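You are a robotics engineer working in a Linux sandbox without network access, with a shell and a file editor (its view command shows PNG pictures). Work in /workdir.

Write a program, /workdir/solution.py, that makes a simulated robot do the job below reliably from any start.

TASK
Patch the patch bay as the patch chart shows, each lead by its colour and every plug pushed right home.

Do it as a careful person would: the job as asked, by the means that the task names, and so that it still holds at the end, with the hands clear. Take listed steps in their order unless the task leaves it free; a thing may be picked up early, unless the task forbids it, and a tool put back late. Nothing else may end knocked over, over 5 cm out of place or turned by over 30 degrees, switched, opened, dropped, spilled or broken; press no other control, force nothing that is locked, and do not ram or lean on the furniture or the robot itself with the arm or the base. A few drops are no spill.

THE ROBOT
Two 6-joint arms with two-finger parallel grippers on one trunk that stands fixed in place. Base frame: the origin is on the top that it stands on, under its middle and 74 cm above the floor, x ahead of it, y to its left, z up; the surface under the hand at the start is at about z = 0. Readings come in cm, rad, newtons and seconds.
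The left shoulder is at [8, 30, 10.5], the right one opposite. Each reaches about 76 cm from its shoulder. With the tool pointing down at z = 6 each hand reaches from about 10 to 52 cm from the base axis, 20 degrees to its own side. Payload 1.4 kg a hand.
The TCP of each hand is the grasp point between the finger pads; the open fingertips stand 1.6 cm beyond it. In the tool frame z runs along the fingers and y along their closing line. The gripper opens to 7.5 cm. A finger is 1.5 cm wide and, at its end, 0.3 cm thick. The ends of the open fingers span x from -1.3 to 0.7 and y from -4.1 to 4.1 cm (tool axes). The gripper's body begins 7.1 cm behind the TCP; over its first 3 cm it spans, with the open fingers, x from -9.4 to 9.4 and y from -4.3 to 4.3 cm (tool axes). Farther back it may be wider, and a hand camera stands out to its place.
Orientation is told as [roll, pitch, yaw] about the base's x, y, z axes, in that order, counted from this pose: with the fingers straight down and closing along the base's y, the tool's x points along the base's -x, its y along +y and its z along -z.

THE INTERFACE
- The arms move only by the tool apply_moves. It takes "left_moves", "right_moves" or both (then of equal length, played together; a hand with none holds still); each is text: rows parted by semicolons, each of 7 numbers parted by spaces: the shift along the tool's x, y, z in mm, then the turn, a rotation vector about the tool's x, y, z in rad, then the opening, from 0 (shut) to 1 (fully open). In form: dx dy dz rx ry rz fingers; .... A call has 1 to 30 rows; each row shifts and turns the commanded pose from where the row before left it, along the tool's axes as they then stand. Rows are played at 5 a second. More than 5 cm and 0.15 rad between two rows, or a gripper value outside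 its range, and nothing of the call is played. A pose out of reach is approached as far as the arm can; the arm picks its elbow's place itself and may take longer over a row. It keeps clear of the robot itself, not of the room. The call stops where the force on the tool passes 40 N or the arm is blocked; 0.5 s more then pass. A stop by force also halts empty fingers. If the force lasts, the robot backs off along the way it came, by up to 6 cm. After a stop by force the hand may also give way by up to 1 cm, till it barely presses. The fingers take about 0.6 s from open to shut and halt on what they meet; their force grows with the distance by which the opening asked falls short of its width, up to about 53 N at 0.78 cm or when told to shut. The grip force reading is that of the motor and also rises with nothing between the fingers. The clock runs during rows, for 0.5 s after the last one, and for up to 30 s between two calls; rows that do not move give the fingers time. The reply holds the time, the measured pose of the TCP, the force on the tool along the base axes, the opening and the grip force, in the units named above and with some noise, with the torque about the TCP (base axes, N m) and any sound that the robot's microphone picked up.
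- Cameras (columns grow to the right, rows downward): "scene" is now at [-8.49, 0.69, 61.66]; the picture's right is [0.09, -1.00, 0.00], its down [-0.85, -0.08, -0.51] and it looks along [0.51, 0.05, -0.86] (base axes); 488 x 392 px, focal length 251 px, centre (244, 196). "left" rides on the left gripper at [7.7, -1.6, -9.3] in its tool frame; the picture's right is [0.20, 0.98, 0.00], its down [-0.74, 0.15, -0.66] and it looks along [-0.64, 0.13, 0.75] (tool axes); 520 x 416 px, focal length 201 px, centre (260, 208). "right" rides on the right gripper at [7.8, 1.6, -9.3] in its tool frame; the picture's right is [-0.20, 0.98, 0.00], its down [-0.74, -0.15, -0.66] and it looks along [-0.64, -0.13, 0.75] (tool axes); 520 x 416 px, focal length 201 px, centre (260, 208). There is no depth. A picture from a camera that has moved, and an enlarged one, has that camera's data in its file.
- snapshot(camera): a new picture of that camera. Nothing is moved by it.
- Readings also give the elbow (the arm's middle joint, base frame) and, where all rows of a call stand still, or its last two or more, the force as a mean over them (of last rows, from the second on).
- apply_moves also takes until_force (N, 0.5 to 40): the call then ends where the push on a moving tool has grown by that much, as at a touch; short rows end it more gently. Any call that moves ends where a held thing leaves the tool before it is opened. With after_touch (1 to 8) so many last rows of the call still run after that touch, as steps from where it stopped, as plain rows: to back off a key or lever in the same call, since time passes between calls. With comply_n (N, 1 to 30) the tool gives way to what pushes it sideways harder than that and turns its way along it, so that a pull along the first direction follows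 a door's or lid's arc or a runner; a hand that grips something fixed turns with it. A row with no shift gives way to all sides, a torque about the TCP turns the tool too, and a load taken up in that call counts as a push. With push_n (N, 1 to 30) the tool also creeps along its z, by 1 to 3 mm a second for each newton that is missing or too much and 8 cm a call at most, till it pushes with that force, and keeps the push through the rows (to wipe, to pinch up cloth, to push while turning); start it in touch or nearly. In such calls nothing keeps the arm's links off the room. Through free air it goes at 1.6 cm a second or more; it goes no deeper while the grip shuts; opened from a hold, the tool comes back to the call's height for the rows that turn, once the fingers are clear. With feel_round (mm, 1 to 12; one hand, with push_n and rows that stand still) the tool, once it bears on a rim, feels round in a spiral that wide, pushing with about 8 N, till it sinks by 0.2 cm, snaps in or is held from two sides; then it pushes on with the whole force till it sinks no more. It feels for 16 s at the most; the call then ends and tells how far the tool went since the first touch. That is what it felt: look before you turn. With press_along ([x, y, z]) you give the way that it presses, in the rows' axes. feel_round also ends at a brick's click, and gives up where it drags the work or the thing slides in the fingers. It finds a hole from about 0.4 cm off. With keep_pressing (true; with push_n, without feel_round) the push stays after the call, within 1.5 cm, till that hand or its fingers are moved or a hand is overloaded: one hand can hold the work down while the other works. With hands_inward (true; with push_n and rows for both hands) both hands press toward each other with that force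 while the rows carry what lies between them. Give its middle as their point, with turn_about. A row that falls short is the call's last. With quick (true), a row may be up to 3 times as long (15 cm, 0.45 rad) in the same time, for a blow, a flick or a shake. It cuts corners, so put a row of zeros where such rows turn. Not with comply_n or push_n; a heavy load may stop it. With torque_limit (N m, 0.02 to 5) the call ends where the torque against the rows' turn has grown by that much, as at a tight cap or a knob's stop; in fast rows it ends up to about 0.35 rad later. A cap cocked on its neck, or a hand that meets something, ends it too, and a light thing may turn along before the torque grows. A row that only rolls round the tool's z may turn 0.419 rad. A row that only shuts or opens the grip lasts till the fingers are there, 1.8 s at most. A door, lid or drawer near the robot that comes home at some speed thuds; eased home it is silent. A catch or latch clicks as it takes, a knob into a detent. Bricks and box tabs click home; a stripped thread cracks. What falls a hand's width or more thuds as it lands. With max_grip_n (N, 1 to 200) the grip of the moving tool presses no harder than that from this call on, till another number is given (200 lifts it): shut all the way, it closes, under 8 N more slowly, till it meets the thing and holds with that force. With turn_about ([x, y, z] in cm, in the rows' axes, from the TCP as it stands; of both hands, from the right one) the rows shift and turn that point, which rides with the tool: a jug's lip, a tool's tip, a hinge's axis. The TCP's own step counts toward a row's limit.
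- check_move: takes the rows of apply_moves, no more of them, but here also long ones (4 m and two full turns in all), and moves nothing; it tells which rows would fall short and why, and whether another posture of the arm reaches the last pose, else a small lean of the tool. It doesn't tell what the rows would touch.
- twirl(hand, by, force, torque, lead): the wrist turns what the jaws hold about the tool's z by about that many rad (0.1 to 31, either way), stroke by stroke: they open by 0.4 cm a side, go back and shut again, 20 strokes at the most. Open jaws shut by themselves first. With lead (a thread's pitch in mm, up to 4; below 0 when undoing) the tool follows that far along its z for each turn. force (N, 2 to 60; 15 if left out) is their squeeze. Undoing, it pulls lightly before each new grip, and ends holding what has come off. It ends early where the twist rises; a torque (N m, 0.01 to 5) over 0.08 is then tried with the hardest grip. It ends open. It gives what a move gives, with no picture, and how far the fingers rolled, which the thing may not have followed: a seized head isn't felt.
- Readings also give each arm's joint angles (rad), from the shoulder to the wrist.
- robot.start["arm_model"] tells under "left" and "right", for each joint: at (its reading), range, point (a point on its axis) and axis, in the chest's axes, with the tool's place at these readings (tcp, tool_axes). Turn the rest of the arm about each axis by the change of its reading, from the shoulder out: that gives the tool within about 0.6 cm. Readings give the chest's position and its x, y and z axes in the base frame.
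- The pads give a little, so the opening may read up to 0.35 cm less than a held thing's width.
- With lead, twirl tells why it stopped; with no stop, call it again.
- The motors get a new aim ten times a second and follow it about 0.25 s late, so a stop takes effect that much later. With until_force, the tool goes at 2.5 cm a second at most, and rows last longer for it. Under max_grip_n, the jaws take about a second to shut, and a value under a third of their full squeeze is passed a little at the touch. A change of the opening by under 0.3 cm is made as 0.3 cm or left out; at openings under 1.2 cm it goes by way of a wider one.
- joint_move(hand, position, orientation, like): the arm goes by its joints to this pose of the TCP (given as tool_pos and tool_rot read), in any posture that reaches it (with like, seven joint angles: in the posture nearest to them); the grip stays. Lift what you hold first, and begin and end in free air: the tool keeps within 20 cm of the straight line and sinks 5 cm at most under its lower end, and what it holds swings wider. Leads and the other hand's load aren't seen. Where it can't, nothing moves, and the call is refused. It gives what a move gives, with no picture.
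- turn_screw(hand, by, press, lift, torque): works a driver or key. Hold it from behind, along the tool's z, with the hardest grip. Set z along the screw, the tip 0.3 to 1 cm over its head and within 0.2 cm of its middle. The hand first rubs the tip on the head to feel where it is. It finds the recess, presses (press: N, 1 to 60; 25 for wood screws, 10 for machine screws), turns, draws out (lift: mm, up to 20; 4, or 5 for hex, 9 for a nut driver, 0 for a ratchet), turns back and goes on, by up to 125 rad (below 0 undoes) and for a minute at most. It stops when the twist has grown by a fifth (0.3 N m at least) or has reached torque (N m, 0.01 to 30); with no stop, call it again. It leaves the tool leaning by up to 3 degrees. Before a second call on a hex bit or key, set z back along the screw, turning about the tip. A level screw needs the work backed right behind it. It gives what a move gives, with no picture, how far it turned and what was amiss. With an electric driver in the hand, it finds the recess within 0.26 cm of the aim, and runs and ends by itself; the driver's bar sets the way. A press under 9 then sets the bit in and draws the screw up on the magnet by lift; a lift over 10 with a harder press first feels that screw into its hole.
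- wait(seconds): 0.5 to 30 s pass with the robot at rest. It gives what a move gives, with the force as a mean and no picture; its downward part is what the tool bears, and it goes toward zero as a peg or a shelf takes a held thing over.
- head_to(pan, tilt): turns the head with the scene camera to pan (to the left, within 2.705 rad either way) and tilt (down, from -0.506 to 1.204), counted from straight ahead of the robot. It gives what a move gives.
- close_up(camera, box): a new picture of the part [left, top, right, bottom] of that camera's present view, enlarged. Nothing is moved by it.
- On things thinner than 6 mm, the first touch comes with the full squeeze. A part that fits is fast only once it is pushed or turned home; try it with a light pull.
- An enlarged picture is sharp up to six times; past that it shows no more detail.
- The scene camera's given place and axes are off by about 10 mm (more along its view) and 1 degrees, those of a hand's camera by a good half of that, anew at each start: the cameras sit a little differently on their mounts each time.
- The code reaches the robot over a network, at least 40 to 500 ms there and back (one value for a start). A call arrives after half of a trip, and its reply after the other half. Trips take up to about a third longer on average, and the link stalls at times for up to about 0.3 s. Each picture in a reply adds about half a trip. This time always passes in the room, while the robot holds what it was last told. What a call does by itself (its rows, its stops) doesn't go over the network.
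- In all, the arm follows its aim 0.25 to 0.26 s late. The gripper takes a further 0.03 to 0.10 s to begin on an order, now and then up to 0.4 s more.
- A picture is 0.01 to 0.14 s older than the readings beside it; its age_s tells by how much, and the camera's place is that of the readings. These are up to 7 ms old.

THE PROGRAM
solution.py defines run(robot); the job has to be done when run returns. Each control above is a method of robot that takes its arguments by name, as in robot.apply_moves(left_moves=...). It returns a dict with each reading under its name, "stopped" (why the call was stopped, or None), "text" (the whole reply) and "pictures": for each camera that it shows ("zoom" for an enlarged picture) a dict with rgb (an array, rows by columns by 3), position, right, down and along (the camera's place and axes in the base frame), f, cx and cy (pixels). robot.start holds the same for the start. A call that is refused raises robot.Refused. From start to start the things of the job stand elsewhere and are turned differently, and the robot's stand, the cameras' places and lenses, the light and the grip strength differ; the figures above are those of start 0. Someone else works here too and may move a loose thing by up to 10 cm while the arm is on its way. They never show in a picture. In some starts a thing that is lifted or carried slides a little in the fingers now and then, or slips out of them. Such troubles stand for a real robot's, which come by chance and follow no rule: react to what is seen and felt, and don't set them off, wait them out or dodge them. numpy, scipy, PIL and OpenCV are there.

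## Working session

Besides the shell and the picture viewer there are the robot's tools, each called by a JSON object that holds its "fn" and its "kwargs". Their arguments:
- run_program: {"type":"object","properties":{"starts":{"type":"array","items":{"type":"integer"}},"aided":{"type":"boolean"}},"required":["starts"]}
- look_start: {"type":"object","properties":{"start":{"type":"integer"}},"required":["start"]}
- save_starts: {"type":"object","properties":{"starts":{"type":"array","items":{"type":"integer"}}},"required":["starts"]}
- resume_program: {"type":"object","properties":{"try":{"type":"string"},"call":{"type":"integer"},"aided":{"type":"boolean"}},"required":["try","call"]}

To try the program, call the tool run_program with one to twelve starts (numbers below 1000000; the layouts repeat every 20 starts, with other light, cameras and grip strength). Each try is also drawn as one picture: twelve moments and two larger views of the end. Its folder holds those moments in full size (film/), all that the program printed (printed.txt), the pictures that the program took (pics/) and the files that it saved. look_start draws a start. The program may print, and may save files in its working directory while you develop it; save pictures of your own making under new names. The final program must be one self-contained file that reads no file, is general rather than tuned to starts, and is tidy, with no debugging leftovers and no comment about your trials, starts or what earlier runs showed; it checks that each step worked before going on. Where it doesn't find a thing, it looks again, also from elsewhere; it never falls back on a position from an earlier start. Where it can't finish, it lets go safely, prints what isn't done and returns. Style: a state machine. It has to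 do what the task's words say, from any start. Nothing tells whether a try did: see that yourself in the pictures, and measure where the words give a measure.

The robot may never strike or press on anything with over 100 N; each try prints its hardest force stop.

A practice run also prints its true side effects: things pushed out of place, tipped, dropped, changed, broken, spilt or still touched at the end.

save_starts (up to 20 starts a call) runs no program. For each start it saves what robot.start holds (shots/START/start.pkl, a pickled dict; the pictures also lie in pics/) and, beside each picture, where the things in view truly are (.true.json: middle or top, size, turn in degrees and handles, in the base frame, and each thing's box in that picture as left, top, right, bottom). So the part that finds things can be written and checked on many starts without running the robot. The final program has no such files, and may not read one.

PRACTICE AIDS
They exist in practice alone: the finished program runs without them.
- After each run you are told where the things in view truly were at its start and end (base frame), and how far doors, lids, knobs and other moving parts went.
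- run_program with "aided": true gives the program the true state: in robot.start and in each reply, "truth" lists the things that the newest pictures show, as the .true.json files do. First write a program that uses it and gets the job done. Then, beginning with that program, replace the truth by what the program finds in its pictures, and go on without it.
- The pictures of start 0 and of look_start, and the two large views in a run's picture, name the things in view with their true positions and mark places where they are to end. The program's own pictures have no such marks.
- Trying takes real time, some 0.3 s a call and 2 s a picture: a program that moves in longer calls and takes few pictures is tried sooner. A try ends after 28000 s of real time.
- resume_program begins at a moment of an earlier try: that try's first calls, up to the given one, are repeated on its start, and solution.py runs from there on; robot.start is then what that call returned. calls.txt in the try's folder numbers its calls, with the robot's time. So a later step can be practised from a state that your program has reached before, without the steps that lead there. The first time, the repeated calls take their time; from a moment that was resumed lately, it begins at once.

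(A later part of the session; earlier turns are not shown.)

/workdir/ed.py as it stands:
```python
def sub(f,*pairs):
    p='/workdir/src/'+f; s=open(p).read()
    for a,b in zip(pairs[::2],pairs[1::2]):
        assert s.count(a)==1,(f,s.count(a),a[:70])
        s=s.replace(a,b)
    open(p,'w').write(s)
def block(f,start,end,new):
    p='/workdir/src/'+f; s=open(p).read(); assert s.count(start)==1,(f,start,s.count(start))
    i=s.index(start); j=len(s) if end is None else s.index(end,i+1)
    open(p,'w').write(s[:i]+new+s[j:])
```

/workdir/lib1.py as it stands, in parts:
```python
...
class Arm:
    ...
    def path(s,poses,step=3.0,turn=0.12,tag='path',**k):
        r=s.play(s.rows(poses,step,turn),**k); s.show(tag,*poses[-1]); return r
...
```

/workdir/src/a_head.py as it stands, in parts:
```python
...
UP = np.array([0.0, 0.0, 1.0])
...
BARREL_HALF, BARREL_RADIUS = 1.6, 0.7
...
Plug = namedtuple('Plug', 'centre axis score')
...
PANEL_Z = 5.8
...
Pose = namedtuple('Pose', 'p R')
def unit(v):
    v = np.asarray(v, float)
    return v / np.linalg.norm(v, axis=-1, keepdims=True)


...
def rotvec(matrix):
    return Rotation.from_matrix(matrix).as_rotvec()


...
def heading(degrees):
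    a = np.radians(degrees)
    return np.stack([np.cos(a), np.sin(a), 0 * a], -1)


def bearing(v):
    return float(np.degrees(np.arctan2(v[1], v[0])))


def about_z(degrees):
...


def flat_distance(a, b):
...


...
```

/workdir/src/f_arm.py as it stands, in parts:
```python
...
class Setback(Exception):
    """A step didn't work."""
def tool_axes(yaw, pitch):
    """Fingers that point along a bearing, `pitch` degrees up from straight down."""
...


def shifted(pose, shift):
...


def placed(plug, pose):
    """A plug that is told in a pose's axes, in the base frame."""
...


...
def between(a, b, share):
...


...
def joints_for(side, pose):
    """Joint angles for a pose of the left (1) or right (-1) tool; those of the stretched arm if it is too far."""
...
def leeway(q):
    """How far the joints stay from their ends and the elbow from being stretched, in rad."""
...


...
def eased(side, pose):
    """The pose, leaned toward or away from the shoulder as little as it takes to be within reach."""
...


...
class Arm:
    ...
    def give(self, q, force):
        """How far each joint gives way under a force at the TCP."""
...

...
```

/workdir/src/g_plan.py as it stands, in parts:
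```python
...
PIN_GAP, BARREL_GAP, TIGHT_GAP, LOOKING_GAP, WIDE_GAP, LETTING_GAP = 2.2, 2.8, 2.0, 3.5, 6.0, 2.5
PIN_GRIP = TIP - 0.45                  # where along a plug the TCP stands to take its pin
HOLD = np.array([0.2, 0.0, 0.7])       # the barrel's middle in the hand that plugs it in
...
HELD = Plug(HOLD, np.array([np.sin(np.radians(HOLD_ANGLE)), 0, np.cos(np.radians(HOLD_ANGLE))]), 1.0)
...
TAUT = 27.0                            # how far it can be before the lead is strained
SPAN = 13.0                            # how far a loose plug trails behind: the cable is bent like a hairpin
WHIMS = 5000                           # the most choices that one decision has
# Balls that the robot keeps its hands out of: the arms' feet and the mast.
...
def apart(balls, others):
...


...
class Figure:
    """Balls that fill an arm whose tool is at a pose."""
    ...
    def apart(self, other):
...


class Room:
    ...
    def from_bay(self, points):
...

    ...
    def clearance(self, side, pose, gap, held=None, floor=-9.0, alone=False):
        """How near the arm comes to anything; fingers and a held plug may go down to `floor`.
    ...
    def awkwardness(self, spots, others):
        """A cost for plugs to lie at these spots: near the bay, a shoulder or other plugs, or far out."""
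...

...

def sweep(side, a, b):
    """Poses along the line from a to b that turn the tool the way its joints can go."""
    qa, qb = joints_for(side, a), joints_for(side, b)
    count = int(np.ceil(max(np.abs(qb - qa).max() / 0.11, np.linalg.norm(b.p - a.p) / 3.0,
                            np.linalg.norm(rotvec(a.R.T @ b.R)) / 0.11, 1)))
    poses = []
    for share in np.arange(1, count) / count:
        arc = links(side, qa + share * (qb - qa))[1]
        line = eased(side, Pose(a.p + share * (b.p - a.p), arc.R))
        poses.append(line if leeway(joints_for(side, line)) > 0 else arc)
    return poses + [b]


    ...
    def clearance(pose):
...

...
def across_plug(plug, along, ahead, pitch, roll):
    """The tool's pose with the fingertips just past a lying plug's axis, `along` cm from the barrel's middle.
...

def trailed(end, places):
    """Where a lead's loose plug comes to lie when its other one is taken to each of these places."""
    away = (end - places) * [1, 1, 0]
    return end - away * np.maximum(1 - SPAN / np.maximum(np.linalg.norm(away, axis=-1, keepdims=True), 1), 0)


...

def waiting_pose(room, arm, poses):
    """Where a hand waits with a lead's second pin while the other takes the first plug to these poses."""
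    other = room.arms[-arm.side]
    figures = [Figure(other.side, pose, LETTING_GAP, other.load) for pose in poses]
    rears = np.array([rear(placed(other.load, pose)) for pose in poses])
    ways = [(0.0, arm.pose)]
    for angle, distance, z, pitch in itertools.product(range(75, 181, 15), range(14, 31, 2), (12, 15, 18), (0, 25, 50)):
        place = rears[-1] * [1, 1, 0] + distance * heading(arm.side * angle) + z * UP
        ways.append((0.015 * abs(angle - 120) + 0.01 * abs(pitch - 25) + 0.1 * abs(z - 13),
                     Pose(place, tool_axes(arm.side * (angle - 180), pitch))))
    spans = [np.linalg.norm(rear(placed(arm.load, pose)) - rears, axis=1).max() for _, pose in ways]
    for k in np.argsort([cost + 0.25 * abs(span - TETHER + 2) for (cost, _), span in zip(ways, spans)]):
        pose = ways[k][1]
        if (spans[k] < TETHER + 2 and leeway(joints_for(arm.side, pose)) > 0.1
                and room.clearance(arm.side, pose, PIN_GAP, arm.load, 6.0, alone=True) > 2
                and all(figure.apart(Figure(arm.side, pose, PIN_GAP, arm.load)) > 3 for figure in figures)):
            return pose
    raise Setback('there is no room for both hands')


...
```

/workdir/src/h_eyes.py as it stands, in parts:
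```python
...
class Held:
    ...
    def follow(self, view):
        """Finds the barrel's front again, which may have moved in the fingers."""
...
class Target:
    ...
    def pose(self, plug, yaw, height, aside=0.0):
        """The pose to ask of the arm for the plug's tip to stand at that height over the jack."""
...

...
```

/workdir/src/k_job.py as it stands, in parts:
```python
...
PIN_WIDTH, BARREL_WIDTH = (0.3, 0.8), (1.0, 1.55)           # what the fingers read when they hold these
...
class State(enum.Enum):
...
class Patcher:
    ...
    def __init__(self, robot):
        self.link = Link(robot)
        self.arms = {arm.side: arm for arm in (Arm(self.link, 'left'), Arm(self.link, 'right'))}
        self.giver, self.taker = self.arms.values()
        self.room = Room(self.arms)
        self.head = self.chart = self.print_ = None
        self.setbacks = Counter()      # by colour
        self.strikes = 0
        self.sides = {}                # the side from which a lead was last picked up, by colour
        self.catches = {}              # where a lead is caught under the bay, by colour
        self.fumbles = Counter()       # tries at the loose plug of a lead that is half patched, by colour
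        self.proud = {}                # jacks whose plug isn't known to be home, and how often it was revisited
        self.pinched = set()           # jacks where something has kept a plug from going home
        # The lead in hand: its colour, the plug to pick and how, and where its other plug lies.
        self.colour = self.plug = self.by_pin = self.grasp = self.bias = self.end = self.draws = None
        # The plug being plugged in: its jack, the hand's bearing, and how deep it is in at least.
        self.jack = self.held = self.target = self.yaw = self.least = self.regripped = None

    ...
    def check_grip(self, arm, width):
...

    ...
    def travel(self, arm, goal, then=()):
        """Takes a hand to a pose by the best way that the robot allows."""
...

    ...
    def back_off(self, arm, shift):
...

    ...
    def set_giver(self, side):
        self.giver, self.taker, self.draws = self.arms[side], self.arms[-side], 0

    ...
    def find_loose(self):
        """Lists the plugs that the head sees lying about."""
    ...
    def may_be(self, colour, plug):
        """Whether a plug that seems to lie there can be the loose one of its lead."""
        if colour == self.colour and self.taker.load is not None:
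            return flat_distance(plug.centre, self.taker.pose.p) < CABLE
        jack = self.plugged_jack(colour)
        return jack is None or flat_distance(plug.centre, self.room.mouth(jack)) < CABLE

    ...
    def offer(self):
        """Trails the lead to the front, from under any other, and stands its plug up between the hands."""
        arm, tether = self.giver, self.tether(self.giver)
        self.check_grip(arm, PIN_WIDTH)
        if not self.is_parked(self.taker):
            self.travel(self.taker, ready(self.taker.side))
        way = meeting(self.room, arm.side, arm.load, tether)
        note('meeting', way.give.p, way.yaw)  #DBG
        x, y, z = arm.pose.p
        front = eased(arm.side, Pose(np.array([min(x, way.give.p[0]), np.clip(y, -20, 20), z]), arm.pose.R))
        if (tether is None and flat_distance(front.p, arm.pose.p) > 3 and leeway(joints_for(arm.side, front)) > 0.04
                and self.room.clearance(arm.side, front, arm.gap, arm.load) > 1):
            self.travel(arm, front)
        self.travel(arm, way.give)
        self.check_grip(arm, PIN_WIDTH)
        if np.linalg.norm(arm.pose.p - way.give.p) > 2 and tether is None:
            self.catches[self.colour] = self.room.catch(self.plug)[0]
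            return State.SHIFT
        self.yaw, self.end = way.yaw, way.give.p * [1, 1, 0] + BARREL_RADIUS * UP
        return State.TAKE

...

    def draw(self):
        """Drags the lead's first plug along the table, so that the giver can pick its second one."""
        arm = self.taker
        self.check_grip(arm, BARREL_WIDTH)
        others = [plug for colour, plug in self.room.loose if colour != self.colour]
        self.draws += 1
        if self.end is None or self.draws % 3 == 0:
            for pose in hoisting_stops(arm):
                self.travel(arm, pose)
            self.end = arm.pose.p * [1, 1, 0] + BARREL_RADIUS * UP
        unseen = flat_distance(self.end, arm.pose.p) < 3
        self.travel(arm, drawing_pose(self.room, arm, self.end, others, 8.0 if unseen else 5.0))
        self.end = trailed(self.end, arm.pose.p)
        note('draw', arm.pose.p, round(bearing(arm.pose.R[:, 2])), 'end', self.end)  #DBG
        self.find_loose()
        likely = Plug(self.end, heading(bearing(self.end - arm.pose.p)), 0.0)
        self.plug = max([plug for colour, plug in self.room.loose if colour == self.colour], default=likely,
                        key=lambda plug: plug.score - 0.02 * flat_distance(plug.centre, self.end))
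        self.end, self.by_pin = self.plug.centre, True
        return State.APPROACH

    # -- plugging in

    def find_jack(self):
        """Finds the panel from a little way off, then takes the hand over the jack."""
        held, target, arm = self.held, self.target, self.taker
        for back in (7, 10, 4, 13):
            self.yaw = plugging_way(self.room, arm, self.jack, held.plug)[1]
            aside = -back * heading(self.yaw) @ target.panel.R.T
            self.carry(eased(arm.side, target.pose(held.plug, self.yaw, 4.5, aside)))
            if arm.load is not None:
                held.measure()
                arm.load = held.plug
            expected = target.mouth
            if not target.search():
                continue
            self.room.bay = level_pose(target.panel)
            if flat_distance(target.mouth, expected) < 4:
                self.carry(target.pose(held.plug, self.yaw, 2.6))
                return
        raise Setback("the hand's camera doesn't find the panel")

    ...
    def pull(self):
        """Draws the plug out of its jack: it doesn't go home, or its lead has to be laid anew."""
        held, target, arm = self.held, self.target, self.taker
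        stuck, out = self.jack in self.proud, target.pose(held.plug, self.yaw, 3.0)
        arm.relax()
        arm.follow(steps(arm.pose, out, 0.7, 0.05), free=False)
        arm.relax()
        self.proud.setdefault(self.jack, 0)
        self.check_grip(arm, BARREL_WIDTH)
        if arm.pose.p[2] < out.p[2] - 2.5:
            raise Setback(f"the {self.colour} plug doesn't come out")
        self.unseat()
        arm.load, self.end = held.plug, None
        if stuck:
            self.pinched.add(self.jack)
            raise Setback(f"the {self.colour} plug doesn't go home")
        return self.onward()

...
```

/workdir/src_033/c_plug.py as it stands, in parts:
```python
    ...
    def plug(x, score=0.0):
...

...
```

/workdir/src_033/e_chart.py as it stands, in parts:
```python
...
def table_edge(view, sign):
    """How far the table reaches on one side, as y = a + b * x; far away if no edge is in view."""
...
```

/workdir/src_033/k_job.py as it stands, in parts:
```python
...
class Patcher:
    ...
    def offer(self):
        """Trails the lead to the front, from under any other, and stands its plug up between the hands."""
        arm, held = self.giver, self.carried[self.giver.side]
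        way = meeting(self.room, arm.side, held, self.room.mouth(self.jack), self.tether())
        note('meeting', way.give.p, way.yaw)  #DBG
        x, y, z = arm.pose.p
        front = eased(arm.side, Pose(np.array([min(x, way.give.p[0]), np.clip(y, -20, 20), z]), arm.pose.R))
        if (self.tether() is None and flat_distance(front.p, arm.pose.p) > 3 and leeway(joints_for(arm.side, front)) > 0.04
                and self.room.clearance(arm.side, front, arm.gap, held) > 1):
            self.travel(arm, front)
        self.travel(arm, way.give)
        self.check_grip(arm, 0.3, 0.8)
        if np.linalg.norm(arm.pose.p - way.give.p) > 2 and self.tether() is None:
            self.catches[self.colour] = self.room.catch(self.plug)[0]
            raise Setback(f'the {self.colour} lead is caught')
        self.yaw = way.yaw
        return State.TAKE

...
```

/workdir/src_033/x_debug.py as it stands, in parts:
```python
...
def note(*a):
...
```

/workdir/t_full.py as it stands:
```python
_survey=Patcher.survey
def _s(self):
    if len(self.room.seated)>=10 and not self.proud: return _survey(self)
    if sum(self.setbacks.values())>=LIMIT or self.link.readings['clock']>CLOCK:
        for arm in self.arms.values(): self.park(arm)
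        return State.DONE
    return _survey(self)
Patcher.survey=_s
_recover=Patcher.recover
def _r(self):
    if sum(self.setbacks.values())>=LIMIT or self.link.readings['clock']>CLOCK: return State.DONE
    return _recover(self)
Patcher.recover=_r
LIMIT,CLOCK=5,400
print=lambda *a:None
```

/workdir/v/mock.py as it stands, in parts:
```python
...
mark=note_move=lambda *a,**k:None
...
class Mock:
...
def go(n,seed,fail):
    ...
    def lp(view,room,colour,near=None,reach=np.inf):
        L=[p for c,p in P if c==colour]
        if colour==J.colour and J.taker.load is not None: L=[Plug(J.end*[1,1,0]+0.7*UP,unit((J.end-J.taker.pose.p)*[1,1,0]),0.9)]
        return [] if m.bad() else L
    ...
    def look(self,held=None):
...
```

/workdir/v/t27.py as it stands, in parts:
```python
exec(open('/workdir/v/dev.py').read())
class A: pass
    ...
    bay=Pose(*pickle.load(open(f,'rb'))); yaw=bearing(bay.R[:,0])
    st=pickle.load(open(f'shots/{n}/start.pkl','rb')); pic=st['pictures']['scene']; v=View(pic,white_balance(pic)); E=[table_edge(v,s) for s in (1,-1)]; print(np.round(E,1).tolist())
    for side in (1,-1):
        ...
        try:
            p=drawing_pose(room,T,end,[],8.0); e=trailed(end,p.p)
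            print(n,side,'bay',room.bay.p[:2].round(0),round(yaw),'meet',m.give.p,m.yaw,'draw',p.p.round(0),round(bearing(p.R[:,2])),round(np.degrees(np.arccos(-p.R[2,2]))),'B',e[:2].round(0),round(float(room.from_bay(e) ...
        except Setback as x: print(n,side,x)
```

```bash
cd /workdir; cat ed.py; cat > /tmp/e1.py <<'EOF'
import sys; sys.path.insert(0,'/workdir')
from ed import *
block('g_plan.py','def trailed(end, places):','def waiting_pose(room, arm, poses):','''def laying_poses(room, arm, spot, away, pickers):
    """The poses in which a hand hangs its lead `away` from a spot and then holds it there, low, with their cost."""
    def fits(pose):
        return leeway(joints_for(arm.side, pose)) > 0.1 and room.clearance(arm.side, pose, 1.3, arm.load) > 1.8

    hangs = (Pose(spot * [1, 1, 0] + DRAG * away + HANG_Z * UP, tool_axes(-arm.side * yaw, pitch))
             for pitch in (50, 60) for yaw in (70, 85, 55, 100))
    hang, ends = next(filter(fits, hangs), None), []
    for yaw, pitch in itertools.product(range(15, 91, 15), (0, 15, 30, 45)) if hang else ():
        axes = tool_axes(-arm.side * yaw, pitch)
        end = Pose(spot - axes @ HOLD, axes)
        if fits(end):
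            figure = Figure(arm.side, end, 1.3, arm.load)
            # A cable that leans toward its loose plug lets that lie flat.
            cost = placed(arm.load, end).axis @ away + 0.5 * max(4 - min(figure.apart(picker) for picker in pickers), 0)
            ends.append((cost + 0.005 * yaw, hang, end))
    return min(ends, key=lambda way: way[0], default=(np.inf, None, None))


def drawing_way(room, arm, others):
    """How a hand hangs a lead by one plug, and lays it out so that the other hand can pick the other plug."""
    side, grid = arm.side, np.mgrid[12:33:2.0, -27:28:3.0, 45:136:15].reshape(3, -1).T
    spots, aways = grid * [1, 1, 0] + 7.1 * UP, heading(-side * grid[:, 2])
    cable = spots * [1, 1, 0] + np.arange(0, DRAG + 1, 2)[:, None, None] * aways + BARREL_RADIUS * UP
    # The lead has come from the front, and still hangs a little to that side.
    ends = [spots * [1, 1, 0] + (SPAN + more) * aways + [1.5, 0, BARREL_RADIUS] for more in (0, -4, 4)]
    costs = (0.25 * sum(room.awkwardness(places, others) for places in ends) + room.whims[:len(spots)]
             + 0.5 * np.maximum(4.5 - room.from_bay(cable).min(axis=0), 0)
             + 0.05 * np.linalg.norm((cable[-1] - arm.pose.p)[:, :2], axis=1))
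    best = (np.inf,)
    for k in np.argsort(costs)[:400]:
        if costs[k] - 0.5 > best[0]:
            break
        plugs = [Plug(places[k], about_z(swing) @ aways[k], 0.0) for places, swing in zip(ends, (0, 25, -25))]
        picks = [across_plug(plug, PIN_GRIP, 1, 0, 0) for plug in plugs]
        costs[k] += sum(leeway(joints_for(-side, pick)) < 0.05 or room.clearance(-side, pick, PIN_GAP, alone=True) < 1 for pick in picks)
        if costs[k] - 0.5 < best[0]:
            cost, hang, end = laying_poses(room, arm, spots[k], aways[k], [Figure(-side, pick, PIN_GAP) for pick in picks])
            best = min(best, (costs[k] + cost, hang, end, plugs[0]), key=lambda way: way[0])
    if best[0] == np.inf:
        raise Setback('there is no room to lay the lead out')
    return best[1:]


''')
sub('g_plan.py','''SPAN = 13.0                            # how far a loose plug trails behind: the cable is bent like a hairpin
''','''HANG_Z = 33.0                          # the height from which a lead hangs free
DRAG = 27.0                            # how far its upper plug is then taken aside on the way down
SPAN = 17.0                            # how far behind that the lower one comes to lie
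''')
sub('g_plan.py','''def sweep(side, a, b):''','''def sweep(side, a, b, step=3.0):''','''np.linalg.norm(b.p - a.p) / 3.0,''','''np.linalg.norm(b.p - a.p) / step,''')
block('k_job.py','    def draw(self):','    # -- plugging in','''    def draw(self):
        """Lifts the lead till it hangs free and lays it out straight, so that the giver can pick its second plug."""
        arm = self.taker
        self.check_grip(arm, BARREL_WIDTH)
        hang, end, likely = drawing_way(self.room, arm, [plug for colour, plug in self.room.loose if colour != self.colour])
        note('draw', hang.p, round(bearing(hang.R[:, 2])), end.p, round(bearing(-end.R[:, 0])), end.R[:, 2], 'likely', likely.centre)  #DBG
        if self.room.from_bay(arm.pose.p * [1, 1, 0] + UP) < 2:
            self.travel(arm, eased(arm.side, shifted(arm.pose, UP * (HANG_Z - 5 - arm.pose.p[2]))))
        arm.follow(sweep(arm.side, arm.pose, hang, 1.0) + [hang] * 12)
        low = between(end, Pose(hang.p * [1, 1, 0] + end.p[2] * UP, end.R), 0.25)
        arm.follow(sweep(arm.side, hang, eased(arm.side, low), 1.5) + sweep(arm.side, eased(arm.side, low), end, 1.5))
        self.check_grip(arm, BARREL_WIDTH)
        self.find_loose()
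        self.plug = max([plug for colour, plug in self.room.loose if colour == self.colour], default=likely,
                        key=lambda plug: plug.score - 0.02 * flat_distance(plug.centre, likely.centre))
        note('drawn', self.plug.centre - likely.centre, round(bearing(self.plug.axis) - bearing(likely.axis)))  #DBG
        self.by_pin = True
        return State.APPROACH

''')
sub('k_job.py','self.bias = self.end = self.draws = None','self.bias = None',
 '# The lead in hand: its colour, the plug to pick and how, and where its other plug lies.','# The lead in hand: its colour, and the plug to pick and how.',
 'self.giver, self.taker, self.draws = self.arms[side], self.arms[-side], 0','self.giver, self.taker = self.arms[side], self.arms[-side]',
 'self.yaw, self.end = way.yaw, way.give.p * [1, 1, 0] + BARREL_RADIUS * UP','self.yaw = way.yaw',
 'arm.load, self.end = held.plug, None','arm.load = held.plug',
 '''        """Whether a plug that seems to lie there can be the loose one of its lead."""
        if colour == self.colour and self.taker.load is not None:''','''        """Whether a plug that seems to lie there can be the loose one of its lead, and isn't among patched leads."""
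        if plug.centre[2] > PANEL_Z and (self.taker.load is not None or set(self.room.seated.values()) - {colour}):
            return False
        if colour == self.colour and self.taker.load is not None:''')
EOF
python /tmp/e1.py; grep -n "self.end\|\.draws" src/*.py
python - <<'EOF'
s=open('/workdir/v/t27.py').read()
i=s.index('            p=drawing_pose'); j=s.index('        except Setback')
s=s[:i]+'''            h,p,b=drawing_way(room,T,[]); e=b.centre; t2=time.time()
            low=eased(T.side,between(p, Pose(h.p * [1, 1, 0] + p.p[2] * UP, p.R), 0.25))
            cl=[min(room.clearance(T.side,x,1.3,HELD) for x in w) for w in (sweep(T.side,T.pose,h,1),sweep(T.side,h,low,1.5),sweep(T.side,low,p,1.5))]
            print(n,side,'bay',room.bay.p[:2].round(0),round(yaw),'meet',m.give.p,'hang',h.p.round(0),round(bearing(h.R[:,2])),'end',p.p.round(0),round(bearing(-p.R[:,0])),round(np.degrees(np.arccos(-p.R[2,2]))),'B',e[:2].round(0),round(float(room.from_bay(e)),1),np.round(cl,1),'%.1f'%(t2-t1))
'''+s[j:]
s=s.replace("E=[table_edge(v,s) for s in (1,-1)]; print(np.round(E,1).tolist())","E=[(42,0),(-60,0)]")
open('/workdir/v/t27.py','w').write(s)
EOF
./build.sh t_full.py; python v/t27.py
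```

```text
def sub(f,*pairs):
    p='/workdir/src/'+f; s=open(p).read()
    for a,b in zip(pairs[::2],pairs[1::2]):
        assert s.count(a)==1,(f,s.count(a),a[:70])
        s=s.replace(a,b)
    open(p,'w').write(s)
def block(f,start,end,new):
    p='/workdir/src/'+f; s=open(p).read(); assert s.count(start)==1,(f,start,s.count(start))
    i=s.index(start); j=len(s) if end is None else s.index(end,i+1)
    open(p,'w').write(s[:i]+new+s[j:])
src/g_plan.py:68:        self.ends = moved_balls(ends if held is None else np.vstack([ends, plug_balls(held)]), pose)
src/g_plan.py:71:        self.whole = np.vstack([self.ends, self.body, self.upper_arm, rod(*joints[:2])])
0 1 bay [38.  0.] 0 meet [24.  9. 12.] hang [26. 11. 33.] 70 end [ 12. -12.   8.] 15 45 B [22.  3.] 9.6 [9.5 0.6 2.3] 5.1
0 -1 bay [38.  0.] 0 meet [20. -9. 12.] hang [22. -9. 33.] -70 end [22. 18.  8.] -75 45 B [24.  1.] 8.1 [ 6.5 -2.2 -1.5] 5.3
1 1 bay [39. -4.] -6 meet [24.  9. 12.] hang [26. 11. 33.] 70 end [ 12. -12.   8.] 15 45 B [22.  3.] 10.5 [9.5 0.6 2.3] 4.9
1 -1 bay [39. -4.] -6 meet [20. -9. 12.] hang [24. -3. 33.] -70 end [24. 24.  8.] -60 45 B [26.  7.] 7.5 [ 5.6 -2.1  1.2] 5.8
2 1 bay [35. -1.] 9 meet [ 20. -12.  12.] hang [19. 14. 33.] 70 end [ 12. -12.   8.] 15 45 B [18.  4.] 9.0 [ 5.9 -1.8  1.7] 3.4
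2 -1 bay [35. -1.] 9 meet [20. -9. 12.] hang [18. -9. 33.] -70 end [18. 18.  8.] -90 45 B [20.  1.] 8.0 [ 5.1 -3.5 -2.6] 3.1
3 1 bay [38. -0.] 12 meet [24.  9. 12.] hang [23. 11. 33.] 70 end [ 16. -15.   8.] 15 45 B [22.  1.] 9.1 [8.4 3.2 2.8] 5.0
3 -1 bay [38. -0.] 12 meet [20. -9. 12.] hang [22. -9. 33.] -70 end [22. 18.  8.] -75 45 B [24.  1.] 7.7 [ 6.5 -2.2 -1.5] 4.8
4 1 bay [36. -5.] -9 meet [24.  9. 12.] hang [26. 11. 33.] 70 end [ 12. -12.   8.] 15 45 B [22.  3.] 8.1 [9.3 0.6 2.3] 3.3
4 -1 bay [36. -5.] -9 meet [20. -9. 12.] hang [22. -6. 33.] -70 end [22. 21.  8.] -75 45 B [24.  4.] 6.8 [ 6.1 -2.3  0. ] 4.3
5 1 bay [31. -1.] -3 meet [24.  9. 12.] hang [19. 14. 33.] 70 end [ 12. -12.   8.] 15 45 B [18.  4.] 6.9 [ 5.9 -1.8  1.7] 1.4
5 -1 bay [31. -1.] -3 meet [20. -9. 12.] hang [13. -5. 33.] -100 end [20. 21.  8.] -90 45 B [17.  5.] 7.7 [ 1.9 -3.8 -0.3] 2.0
6 1 bay [25. 10.] 15 meet [ 24. -12.  17.] hang [41. -2. 33.] 55 end [ 22. -21.   8.] 75 45 B [36. -9.] 7.3 [9.5 4.5 2.9] 1.2
6 -1 bay [25. 10.] 15 meet [20. -9. 12.] hang [39.  1. 33.] -55 end [32. 27.  8.] -15 45 B [38. 11.] 5.7 [6.3 0.2 0.4] 1.6
7 1 bay [39.  0.] -15 meet [24.  9. 12.] hang [26. 11. 33.] 70 end [ 12. -12.   8.] 15 45 B [22.  3.] 9.9 [9.5 0.6 2.3] 4.6
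7 -1 bay [39.  0.] -15 meet [20. -9. 12.] hang [22. -9. 33.] -70 end [22. 18.  8.] -75 45 B [24.  1.] 8.0 [ 6.5 -2.2 -1.5] 5.8
8 1 bay [37.  1.] 9 meet [24.  9. 12.] hang [21. 11. 33.] 70 end [ 14. -15.   8.] 15 45 B [20.  1.] 10.3 [7.7 1.9 2.6] 4.6
8 -1 bay [37.  1.] 9 meet [20. -9. 12.] hang [22. -9. 33.] -70 end [22. 18.  8.] -75 45 B [24.  1.] 6.8 [ 6.5 -2.2 -1.5] 4.3
9 1 bay [29.  7.] 12 meet [ 22. -15.  12.] hang [15. -1. 33.] 70 end [ 22. -27.   8.] 75 45 B [ 19. -11.] 7.3 [2.7 0.8 1.9] 2.3
9 -1 bay [29.  7.] 12 meet [20. -9. 12.] hang [ 19. -14.  33.] -70 end [12. 12.  8.] -15 0 B [18. -4.] 7.0 [5.9 1.  1.9] 2.4
10 1 bay [30.  1.] -6 meet [24.  9. 12.] hang [16. 18. 33.] 70 end [16. -9.  8.] 45 45 B [18.  8.] 6.8 [3.2 0.6 2.3] 1.3
10 -1 bay [30.  1.] -6 meet [20. -9. 12.] hang [13. -5. 33.] -100 end [20. 21.  8.] -90 45 B [17.  5.] 6.8 [ 1.9 -3.8 -0.3] 1.7
11 1 bay [30.  0.] -18 meet [24.  9. 12.] hang [19. 17. 33.] 70 end [12. -9.  8.] 15 45 B [18.  7.] 7.3 [ 3.8 -4.  -1.2] 0.7
11 -1 bay [30.  0.] -18 meet [20. -9. 12.] hang [13. -5. 33.] -100 end [20. 21.  8.] -90 45 B [17.  5.] 7.1 [ 1.9 -3.8 -0.3] 1.6
12 1 bay [33.  3.] 6 meet [ 20. -12.  12.] hang [19. 14. 33.] 70 end [ 12. -12.   8.] 15 45 B [18.  4.] 8.4 [ 5.9 -1.8  1.7] 2.8
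12 -1 bay [33.  3.] 6 meet [20. -9. 12.] hang [18. -9. 33.] -70 end [18. 18.  8.] -90 45 B [20.  1.] 7.1 [ 5.1 -3.5 -2.6] 2.5
13 1 bay [31. -0.] -3 meet [24.  9. 12.] hang [16. 18. 33.] 70 end [16. -9.  8.] 45 45 B [18.  8.] 6.9 [3.2 0.6 2.3] 1.3
13 -1 bay [31. -0.] -3 meet [20. -9. 12.] hang [13. -5. 33.] -100 end [20. 21.  8.] -90 45 B [17.  5.] 7.2 [ 1.9 -3.8 -0.3] 1.8
14 1 bay [33. -1.] 15 meet [ 20. -12.  12.] hang [17. -1. 33.] 70 end [ 24. -27.   8.] 75 45 B [ 21. -11.] 7.3 [4.7 2.6 3.6] 3.1
14 -1 bay [33. -1.] 15 meet [20. -9. 12.] hang [13. -8. 33.] -85 end [20. 18.  8.] -90 45 B [17.  2.] 8.0 [ 2.3 -3.9 -1.9] 2.3
15 1 bay [29. -6.] -6 meet [24.  9. 12.] hang [19. 17. 33.] 70 end [12. -9.  8.] 15 45 B [18.  7.] 5.3 [ 3.8 -4.  -1.2] 0.9
15 -1 bay [29. -6.] -6 meet [20. -3. 12.] hang [13. -5. 33.] -100 end [20. 21.  8.] -90 45 B [17.  5.] 5.8 [ 1.9 -3.8 -0.3] 1.9
16 1 bay [31. -3.] 0 meet [24.  9. 12.] hang [19. 17. 33.] 70 end [12. -9.  8.] 15 45 B [18.  7.] 6.7 [ 3.8 -4.  -1.2] 1.5
16 -1 bay [31. -3.] 0 meet [20. -9. 12.] hang [13. -8. 33.] -85 end [20. 18.  8.] -90 45 B [17.  2.] 7.4 [ 2.3 -3.9 -1.9] 1.9
17 1 bay [29.  2.] 6 meet [24.  9. 12.] hang [12. 15. 33.] 85 end [ 12. -12.   8.] 30 45 B [14.  5.] 7.9 [ 2.3 -1.2  1. ] 1.1
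17 -1 bay [29.  2.] 6 meet [20. -9. 12.] hang [ 12. -15.  33.] -85 end [12. 12.  8.] -15 0 B [14. -5.] 9.0 [ 2.3 -0.9  1. ] 1.9
18 1 bay [34.  2.] 15 meet [ 20. -12.  12.] hang [17. -1. 33.] 70 end [ 24. -27.   8.] 75 45 B [ 21. -11.] 8.6 [4.7 2.6 3.6] 3.7
18 -1 bay [34.  2.] 15 meet [20. -9. 12.] hang [18. -9. 33.] -70 end [18. 18.  8.] -90 45 B [20.  1.] 7.1 [ 5.1 -3.5 -2.6] 2.5
19 1 bay [36. -1.] 12 meet [ 20. -12.  12.] hang [21. 11. 33.] 70 end [ 14. -15.   8.] 15 45 B [20.  1.] 8.6 [6.4 1.9 2.6] 3.8
19 -1 bay [36. -1.] 12 meet [20. -9. 12.] hang [18. -9. 33.] -70 end [18. 18.  8.] -90 45 B [20.  1.] 9.1 [ 5.1 -3.5 -2.6] 3.5
```

```bash
cd /workdir; cat > /tmp/e1.py <<'EOF'
import sys; sys.path.insert(0,'/workdir')
from ed import *
block('g_plan.py','def laying_poses(','def waiting_pose(room, arm, poses):','''def laying_stops(room, arm, spot, away, pickers):
    """Poses in which a hand hangs its lead `away` from a spot, has let it down, and has dragged it there; and their cost."""
    def fits(pose, least=1.8):
        return leeway(joints_for(arm.side, pose)) > 0.05 * least and room.clearance(arm.side, pose, 1.3, arm.load) > least

    def poses(place, yaws, pitches):
        turns = (tool_axes(-arm.side * yaw, pitch) for pitch in pitches for yaw in yaws)
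        return filter(fits, (Pose(place - axes @ HOLD, axes) for axes in turns))

    def cost(end):
        """A cable that leans toward its loose plug lets that lie flat; but the other hand needs room there."""
        figure = Figure(arm.side, end, 1.3, arm.load)
        return placed(arm.load, end).axis @ away + 0.4 * max(2.5 - min(figure.apart(picker) for picker in pickers), 0)

    for hang in itertools.islice(poses(spot * [1, 1, 0] + DRAG * away + HANG_Z * UP, (70, 85, 55), (50, 60)), 1):
        lows = list(poses(spot + 0.45 * DRAG * away, (30, 55, 80), (15, 30)))
        for end in sorted(poses(spot, (15, 40, 65, 90), (0, 15, 30, 45)), key=cost)[:2] if lows else ():
            low = min(lows, key=lambda pose: sum(np.sum(rotvec(pose.R.T @ other.R) ** 2) for other in (hang, end)))
            if all(fits(pose, 0.8) for a, b in ((arm.pose, hang), (hang, low), (low, end)) for pose in sweep(arm.side, a, b)[::-2]):
                return cost(end), (hang, low, end)
    return np.inf, None


def drawing_way(room, arm, others):
    """Where a hand goes to lay its lead out for the other hand, and how the loose plug will then lie."""
    side, grid = arm.side, np.mgrid[12:33:2.0, -27:28:3.0, 45:136:15].reshape(3, -1).T
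    spots, aways = grid * [1, 1, 0] + BARREL_RADIUS * UP, heading(-side * grid[:, 2])
    hoisted = np.linspace(arm.pose.p * [1, 1, 0] + UP, spots + DRAG * aways, 8)
    track = np.vstack([hoisted[2:], np.linspace(hoisted[-1], spots, 12)])
    # The lead has come from the front, and still hangs a little to that side.
    ends = [spots + (SPAN + more) * aways + [1.5, 0, 0] for more in (0, -3, 3)]
    costs = (0.25 * sum(room.awkwardness(places, others) for places in ends) + 0.12 * np.maximum(12 - room.from_bay(ends[0]), 0)
             + 0.5 * np.maximum(4.5 - room.from_bay(track).min(axis=0), 0) + 0.01 * np.abs(grid[:, 2] - 90)
             + 0.03 * np.linalg.norm(hoisted[-1] - hoisted[0], axis=1) + room.whims[:len(spots)])
    best = (np.inf,)
    for k in np.argsort(costs)[:400]:
        if costs[k] > best[0]:
            break
        plugs = [Plug(places[k], about_z(swing) @ aways[k], 0.0) for places, swing in zip(ends, (0, 25, -25))]
        picks = [across_plug(plug, PIN_GRIP, 1, 0, 0) for plug in plugs]
        costs[k] += sum(leeway(joints_for(-side, pick)) < 0.05 or room.clearance(-side, pick, PIN_GAP, alone=True) < 1 for pick in picks)
        if costs[k] < best[0]:
            cost, stops = laying_stops(room, arm, spots[k] + 6.4 * UP, aways[k], [Figure(-side, pick, PIN_GAP) for pick in picks])
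            best = min(best, (costs[k] + cost, stops, plugs[0]), key=lambda way: way[0])
    if best[0] == np.inf:
        raise Setback('there is no room to lay the lead out')
    return best[1:]


''')
sub('g_plan.py','DRAG = 27.0 ','DRAG = 28.0 ','SPAN = 17.0 ','SPAN = 18.0 ')
block('k_job.py','        hang, end, likely = drawing_way','        self.check_grip(arm, BARREL_WIDTH)\n        self.find_loose()','''        if self.room.from_bay(arm.pose.p * [1, 1, 0] + UP) < 2:
            self.back_off(arm, UP * max(HANG_Z - 8 - arm.pose.p[2], 1))
        (hang, low, end), likely = drawing_way(self.room, arm, [plug for colour, plug in self.room.loose if colour != self.colour])
        note('draw', hang.p, round(bearing(hang.R[:, 2])), end.p, round(bearing(-end.R[:, 0])), end.R[:, 2], 'likely', likely.centre)  #DBG
        arm.follow(sweep(arm.side, arm.pose, hang, 1.2) + [hang] * 12)
        arm.follow(sweep(arm.side, hang, low, 1.5) + sweep(arm.side, low, end, 1.5))
''')
EOF
python /tmp/e1.py
python - <<'EOF'
s=open('/workdir/v/t27.py').read()
s=s.replace("h,p,b=drawing_way","(h,low,p),b=drawing_way").replace("            low=eased(T.side,between(p, Pose(h.p * [1, 1, 0] + p.p[2] * UP, p.R), 0.25))\n","")
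s=s.replace("'end',p.p.round(0)","'low',round(bearing(-low.R[:,0])),round(np.degrees(np.arccos(-low.R[2,2]))),'end',p.p.round(0)").replace("'meet',m.give.p,","")
open('/workdir/v/t27.py','w').write(s)
EOF
./build.sh t_full.py; python v/t27.py
```

```text
0 1 bay [38.  0.] 0 hang [18. 10. 34.] 70 low 80 30 end [ 18. -18.   8.] 90 45 B [20.  0.] 12.1 [4.8 5.1 1.9] 1.3
0 -1 bay [38.  0.] 0 hang [20. -7. 34.] -70 low -80 15 end [20. 21.  8.] -90 45 B [22.  3.] 10.1 [6.1 4.1 1.9] 1.6
1 1 bay [39. -4.] -6 hang [21. 15. 34.] 70 low 55 30 end [ 14. -12.   8.] 40 30 B [20.  5.] 12.6 [6.5 4.8 3.1] 1.1
1 -1 bay [39. -4.] -6 hang [20. -7. 34.] -70 low -80 15 end [20. 21.  8.] -90 45 B [22.  3.] 11.1 [6.1 4.1 1.9] 1.2
2 1 bay [35. -1.] 9 hang [15.  3. 34.] 70 low 80 30 end [ 22. -24.   8.] 90 45 B [19. -7.] 9.8 [2.  2.3 3. ] 1.5
2 -1 bay [35. -1.] 9 hang [15. -9. 34.] -70 low -80 15 end [22. 18.  8.] -90 45 B [19.  1.] 8.7 [2.  2.6 1.9] 1.6
3 1 bay [38. -0.] 12 hang [19. 15. 34.] 70 low 55 30 end [ 12. -12.   8.] 40 30 B [18.  5.] 12.0 [5.9 3.1 2.8] 1.6
3 -1 bay [38. -0.] 12 hang [20. -7. 34.] -70 low -80 15 end [20. 21.  8.] -90 45 B [22.  3.] 9.2 [6.1 4.1 1.9] 1.9
4 1 bay [36. -5.] -9 hang [19. 15. 34.] 70 low 55 30 end [ 12. -12.   8.] 40 30 B [18.  5.] 12.3 [5.9 3.1 2.8] 0.8
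4 -1 bay [36. -5.] -9 hang [20. -7. 34.] -70 low -80 15 end [20. 21.  8.] -90 45 B [22.  3.] 8.6 [6.1 4.1 1.9] 1.5
5 1 bay [31. -1.] -3 hang [14. 19. 34.] 70 low 80 30 end [14. -9.  8.] 40 45 B [16.  9.] 9.5 [2.8 1.3 1.8] 0.6
5 -1 bay [31. -1.] -3 hang [15. -6. 34.] -70 low -80 15 end [22. 21.  8.] -90 45 B [19.  4.] 5.9 [2.5 2.6 2.3] 1.2
6 1 bay [25. 10.] 15 hang [44. -2. 34.] 70 low 30 30 end [ 24. -21.   8.] 15 30 B [38. -8.] 7.4 [9.6 7.7 2. ] 0.5
6 -1 bay [25. 10.] 15 hang [ 14. -15.  34.] -85 low -55 30 end [14. 12.  8.] -15 0 B [16. -6.] 6.8 [4.1 1.8 2.1] 0.6
7 1 bay [39.  0.] -15 hang [21. 15. 34.] 70 low 55 30 end [ 14. -12.   8.] 40 30 B [20.  5.] 12.4 [6.5 4.8 3.1] 1.0
7 -1 bay [39.  0.] -15 hang [20. -7. 34.] -70 low -80 15 end [20. 21.  8.] -90 45 B [22.  3.] 10.5 [6.1 4.1 1.9] 1.3
8 1 bay [37.  1.] 9 hang [19. 15. 34.] 70 low 55 30 end [ 12. -12.   8.] 40 30 B [18.  5.] 11.4 [5.9 3.1 2.8] 1.4
8 -1 bay [37.  1.] 9 hang [15. -9. 34.] -70 low -80 15 end [22. 18.  8.] -90 45 B [19.  1.] 11.5 [2.  2.6 1.9] 1.9
9 1 bay [29.  7.] 12 hang [13.  9. 34.] 85 low 80 30 end [ 20. -18.   8.] 90 45 B [17. -1.] 7.3 [2.2 2.  3.2] 0.9
9 -1 bay [29.  7.] 12 hang [ 16. -19.  34.] -70 low -55 30 end [16.  9.  8.] -65 15 B [18. -9.] 8.4 [2.7 1.1 2.4] 1.0
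10 1 bay [30.  1.] -6 hang [14. 19. 34.] 70 low 80 30 end [14. -9.  8.] 40 45 B [16.  9.] 8.9 [2.8 1.3 1.8] 0.5
10 -1 bay [30.  1.] -6 hang [ 14. -13.  34.] -85 low -55 30 end [14. 15.  8.] -15 0 B [16. -3.] 7.6 [4.  1.9 1.6] 1.1
11 1 bay [30.  0.] -18 hang [14. 19. 34.] 70 low 80 30 end [14. -9.  8.] 40 45 B [16.  9.] 10.0 [2.8 1.3 1.8] 0.2
11 -1 bay [30.  0.] -18 hang [13. -9. 34.] -85 low -55 15 end [20. 18.  8.] -15 0 B [17.  1.] 6.2 [2.2 2.2 4.1] 1.5
12 1 bay [33.  3.] 6 hang [15.  3. 34.] 70 low 80 30 end [ 22. -24.   8.] 90 45 B [19. -7.] 8.6 [2.  2.3 3. ] 1.5
12 -1 bay [33.  3.] 6 hang [15. -6. 34.] -70 low -80 15 end [22. 21.  8.] -90 45 B [19.  4.] 7.5 [2.5 2.6 2.3] 1.5
13 1 bay [31. -0.] -3 hang [14. 19. 34.] 70 low 80 30 end [14. -9.  8.] 40 45 B [16.  9.] 9.0 [2.8 1.3 1.8] 0.6
13 -1 bay [31. -0.] -3 hang [15. -6. 34.] -70 low -80 15 end [22. 21.  8.] -90 45 B [19.  4.] 5.4 [2.5 2.6 2.3] 1.2
14 1 bay [33. -1.] 15 hang [15.  3. 34.] 70 low 80 30 end [ 22. -24.   8.] 90 45 B [19. -7.] 8.5 [2.  2.3 3. ] 1.0
14 -1 bay [33. -1.] 15 hang [ 16. -19.  34.] -70 low -55 30 end [16.  9.  8.] -65 15 B [18. -9.] 10.4 [2.7 1.1 2.4] 1.4
15 1 bay [29. -6.] -6 hang [14. 19. 34.] 70 low 80 30 end [14. -9.  8.] 40 45 B [16.  9.] 7.9 [2.8 1.3 1.8] 0.6
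15 -1 bay [29. -6.] -6 hang [ 14. -13.  34.] -85 low -55 30 end [14. 15.  8.] -15 0 B [16. -3.] 6.6 [3.9 1.9 1.6] 1.1
16 1 bay [31. -3.] 0 hang [13.  9. 34.] 85 low 80 30 end [ 20. -18.   8.] 90 45 B [17. -1.] 7.7 [2.2 2.  3.2] 0.8
16 -1 bay [31. -3.] 0 hang [15. -9. 34.] -70 low -80 15 end [22. 18.  8.] -90 45 B [19.  1.] 5.7 [2.  2.6 1.9] 1.2
17 1 bay [29.  2.] 6 hang [12. 10. 34.] 85 low 30 15 end [ 12. -18.   8.] 15 0 B [14.  0.] 8.4 [2.1 0.9 2.6] 0.9
17 -1 bay [29.  2.] 6 hang [ 14. -15.  34.] -85 low -55 30 end [14. 12.  8.] -15 0 B [16. -6.] 7.1 [4.1 1.8 2.4] 0.6
18 1 bay [34.  2.] 15 hang [15.  3. 34.] 70 low 80 30 end [ 22. -24.   8.] 90 45 B [19. -7.] 9.7 [2.  2.3 3. ] 1.3
18 -1 bay [34.  2.] 15 hang [15. -6. 34.] -70 low -80 15 end [22. 21.  8.] -90 45 B [19.  4.] 7.1 [2.5 2.6 2.3] 1.9
19 1 bay [36. -1.] 12 hang [15.  3. 34.] 70 low 80 30 end [ 22. -24.   8.] 90 45 B [19. -7.] 11.3 [2.  2.3 3. ] 1.5
19 -1 bay [36. -1.] 12 hang [15. -9. 34.] -70 low -80 15 end [22. 18.  8.] -90 45 B [19.  1.] 9.8 [2.  2.6 1.9] 1.6
```

```bash
cd /workdir; python - <<'EOF'
import sys; sys.path.insert(0,'/workdir')
from ed import *
sub('k_job.py','''[hang] * 12)
''','''[hang] * 12)
        mark(self.head.look(np.array([[x, y, z] for x, z in ((8, 0), (30, 30)) for y in (-25, 25)])), 'hang')  #DBG
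''')
s=open('/workdir/v/mock.py').read()
s=s.replace("L=[Plug(J.end*[1,1,0]+0.7*UP,unit((J.end-J.taker.pose.p)*[1,1,0]),0.9)]","L=[LIKELY[0]._replace(score=0.9)]")
s=s.replace("STAT=[]\n","STAT=[]\nLIKELY=[None]\n_dw=drawing_way\ndef drawing_way(*a):\n    r=_dw(*a); LIKELY[0]=r[1]; return r\n")
open('/workdir/v/mock.py','w').write(s)
EOF
python sm.py 036; ls runs/036_start61 | head -20
```

```text
## 036_start52
 t13 #6 yellow OF TA DR
 t72 #15 yellow AI02#20 EN.... PR 14:2.03 18s:3.10 OK 2.80 OF TA AI14#34 EN... PR 14:2.07 18s:3.02 OK 2.86
 t171 #42 green OF TA DR
 t226 #52 green !!#51 APPROACH the green plug lies where the right hand cannot take it DR
 t241 #54 green !!#53 APPROACH the green plug lies where the right hand cannot take it DR
 t262 #56 green !!#57 APPROACH the green plug isn't where it was seen DR
 t292 #60 green !!#59 APPROACH the green plug lies where the right hand cannot take it DR
 t309 #62 green !!#61 APPROACH the green plug lies where the right hand cannot take it
 t341 #65 green SH
 t372 #70 white OF TA DR
 t430 #78 white AI05#83 EN... PR 14:1.89 18s:3.03 OK 2.55 OF TA AI13#95 EN... PR 14:1.94 18s:2.24 OK 2.24
 t530 #103 blue FR(1.06) SH
 t574 #109 blue OF TA !!#125 TAKE the right hand doesn't get round the blue plug OF TA !!#140 TAKE the right hand doesn't get round the blue plug
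 seated 4
## 036_start55
 t15 #6 green FR(0.29) SH
 t62 #11 green OF TA DR
 t122 #20 green AI11#25 EN... PR 14:2.00 18s:3.03 OK 2.80 OF TA AI04#38 EN... PR 14:2.05 18s:3.02 OK 2.42
 t240 #46 red OF TA DR
 t299 #55 red AI12#64 EN...... PR 14:1.89 18s:3.06 OK 2.59 OF TA AI00#80 EN.... PR 14:1.94 18s:3.07 OK 2.51
 t432 #89 yellow OF TA DR
 t492 #98 yellow AI02#103 EN. !!#111 ENTER the hand's camera doesn't find the panel AI !!#117 AIM there is no room for both hands AI !!#117 AIM there is no room for both hands AI !!#117 AIM there is no room for both hands AI !!#117 AIM there is no room for both hands <recover lay_down there is no free place for the plug>
 t616 #121 yellow OF TA DR
 t680 #131 yellow AI14#140 EN........ PR !!#148 PRESS a move was cut short: out of reach <recover back_off a move was cut short: out of reach> OF TA AI02#156 EN... PR !!#158 PRESS a move was cut short: out of reach <recover back_off a move was cut short: out of reach> REV REG PR 14s:1.82 OK 1.50 REV REG PR !!#170 PRESS a move was cut short: out of reach
 seated 5
## 036_start61
 t15 #6 yellow FR(0.36) SH
 t60 #11 white !!#17 PICK the right hand hasn't got the white plug: its fingers are 0.0 cm apart
 t121 #21 yellow OF TA DR
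 t190 #30 yellow !!#29 APPROACH the yellow plug lies where the right hand cannot take it DR
 t201 #32 yellow AI02#37 EN...... PR 14:2.04 18s:3.01 OK 2.53 OF TA AI14#53 EN... PR 14:2.11 18s:3.04 OK 2.48
 t315 #61 red OF TA DR
 t374 #70 red AI12#75 EN.... PR 14:1.98 18s:3.01 OK 2.57 OF TA AI00#89 EN.... PR 14:2.23 18s:3.11 OK 2.47
 t490 #98 blue OF TA DR
 t544 #106 blue AI01#111 EN... PR 14:1.96 18s:3.07 OK 2.32 OF TA AI10#124 EN...................... !!#148 ENTER a move was cut short: out of reach AI10#152 EN.................................... PR 14:2.59 REG PR 14:2.64 18:2.59 22:2.59 24:2.59 PU !!#199 PULL the blue plug doesn't go home AI !!#202 AIM the blue plug isn't to be seen in the fingers AI !!#205 AIM the blue plug isn't to be seen in the fingers AI !!#208 AIM the blue plug isn't to be seen in the fingers
 t968 #212 blue OF TA AI10#226 EN......... PR 14:2.74 18s:3.06 OK 2.58
 t1082 #241 green OF TA DR
 t1143 #249 green !!#248 APPROACH the green plug lies where the right hand cannot take it
 seated 6
## 036_start69
 t14 #6 yellow OF TA DR
 t69 #14 yellow AI02#19 EN... PR 14:1.98 18s:3.00 OK 2.85 OF TA AI14#32 EN... PR 14:2.01 18s:3.02 OK 2.76
 t169 #40 green OF TA DR
 t223 #49 green AI11#54 EN.... PR 14:1.95 18s:3.00 OK 2.97 OF TA AI04#67 EN.... PR 14:2.09 18s:2.99 OK 2.78
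 t331 #76 blue OF TA DR
 t388 #86 blue !!#87 APPROACH the blue plug isn't where it was seen DR
 t414 #90 blue AI01#97 EN... PR 14:2.19 18s:3.02 OK 2.36 OF TA AI10#110 EN... PR 14:2.15 18s:3.06 OK 2.37
 t530 #118 red SH
 t564 #123 red OF TA DR
 t617 #132 red !!#133 APPROACH the red plug isn't where it was seen DR
 t644 #136 red !!#137 APPROACH the red plug isn't where it was seen DR
 t680 #140 red !!#139 APPROACH the red plug lies where the right hand cannot take it DR
 t691 #142 red !!#141 APPROACH the red plug lies where the right hand cannot take it DR
 t701 #144 red !!#143 APPROACH the red plug lies where the right hand cannot take it
 t724 #147 red OF TA DR
 t780 #156 red !!#155 APPROACH the red plug lies where the right hand cannot take it DR
 t790 #158 red !!#157 APPROACH the red plug lies where the right hand cannot take it
 seated 6
calls.txt
film
film.png
log.txt
m001_fingers.jpg
m001_fingers.pkl
m002_fingers.jpg
m002_fingers.pkl
m003_bay.jpg
m003_bay.pkl
m004_survey.jpg
m004_survey.pkl
m005_survey.jpg
m005_survey.pkl
m006_hover.jpg
m006_hover.pkl
m007_lying.jpg
m007_lying.pkl
m008_bay.jpg
m008_bay.pkl
```

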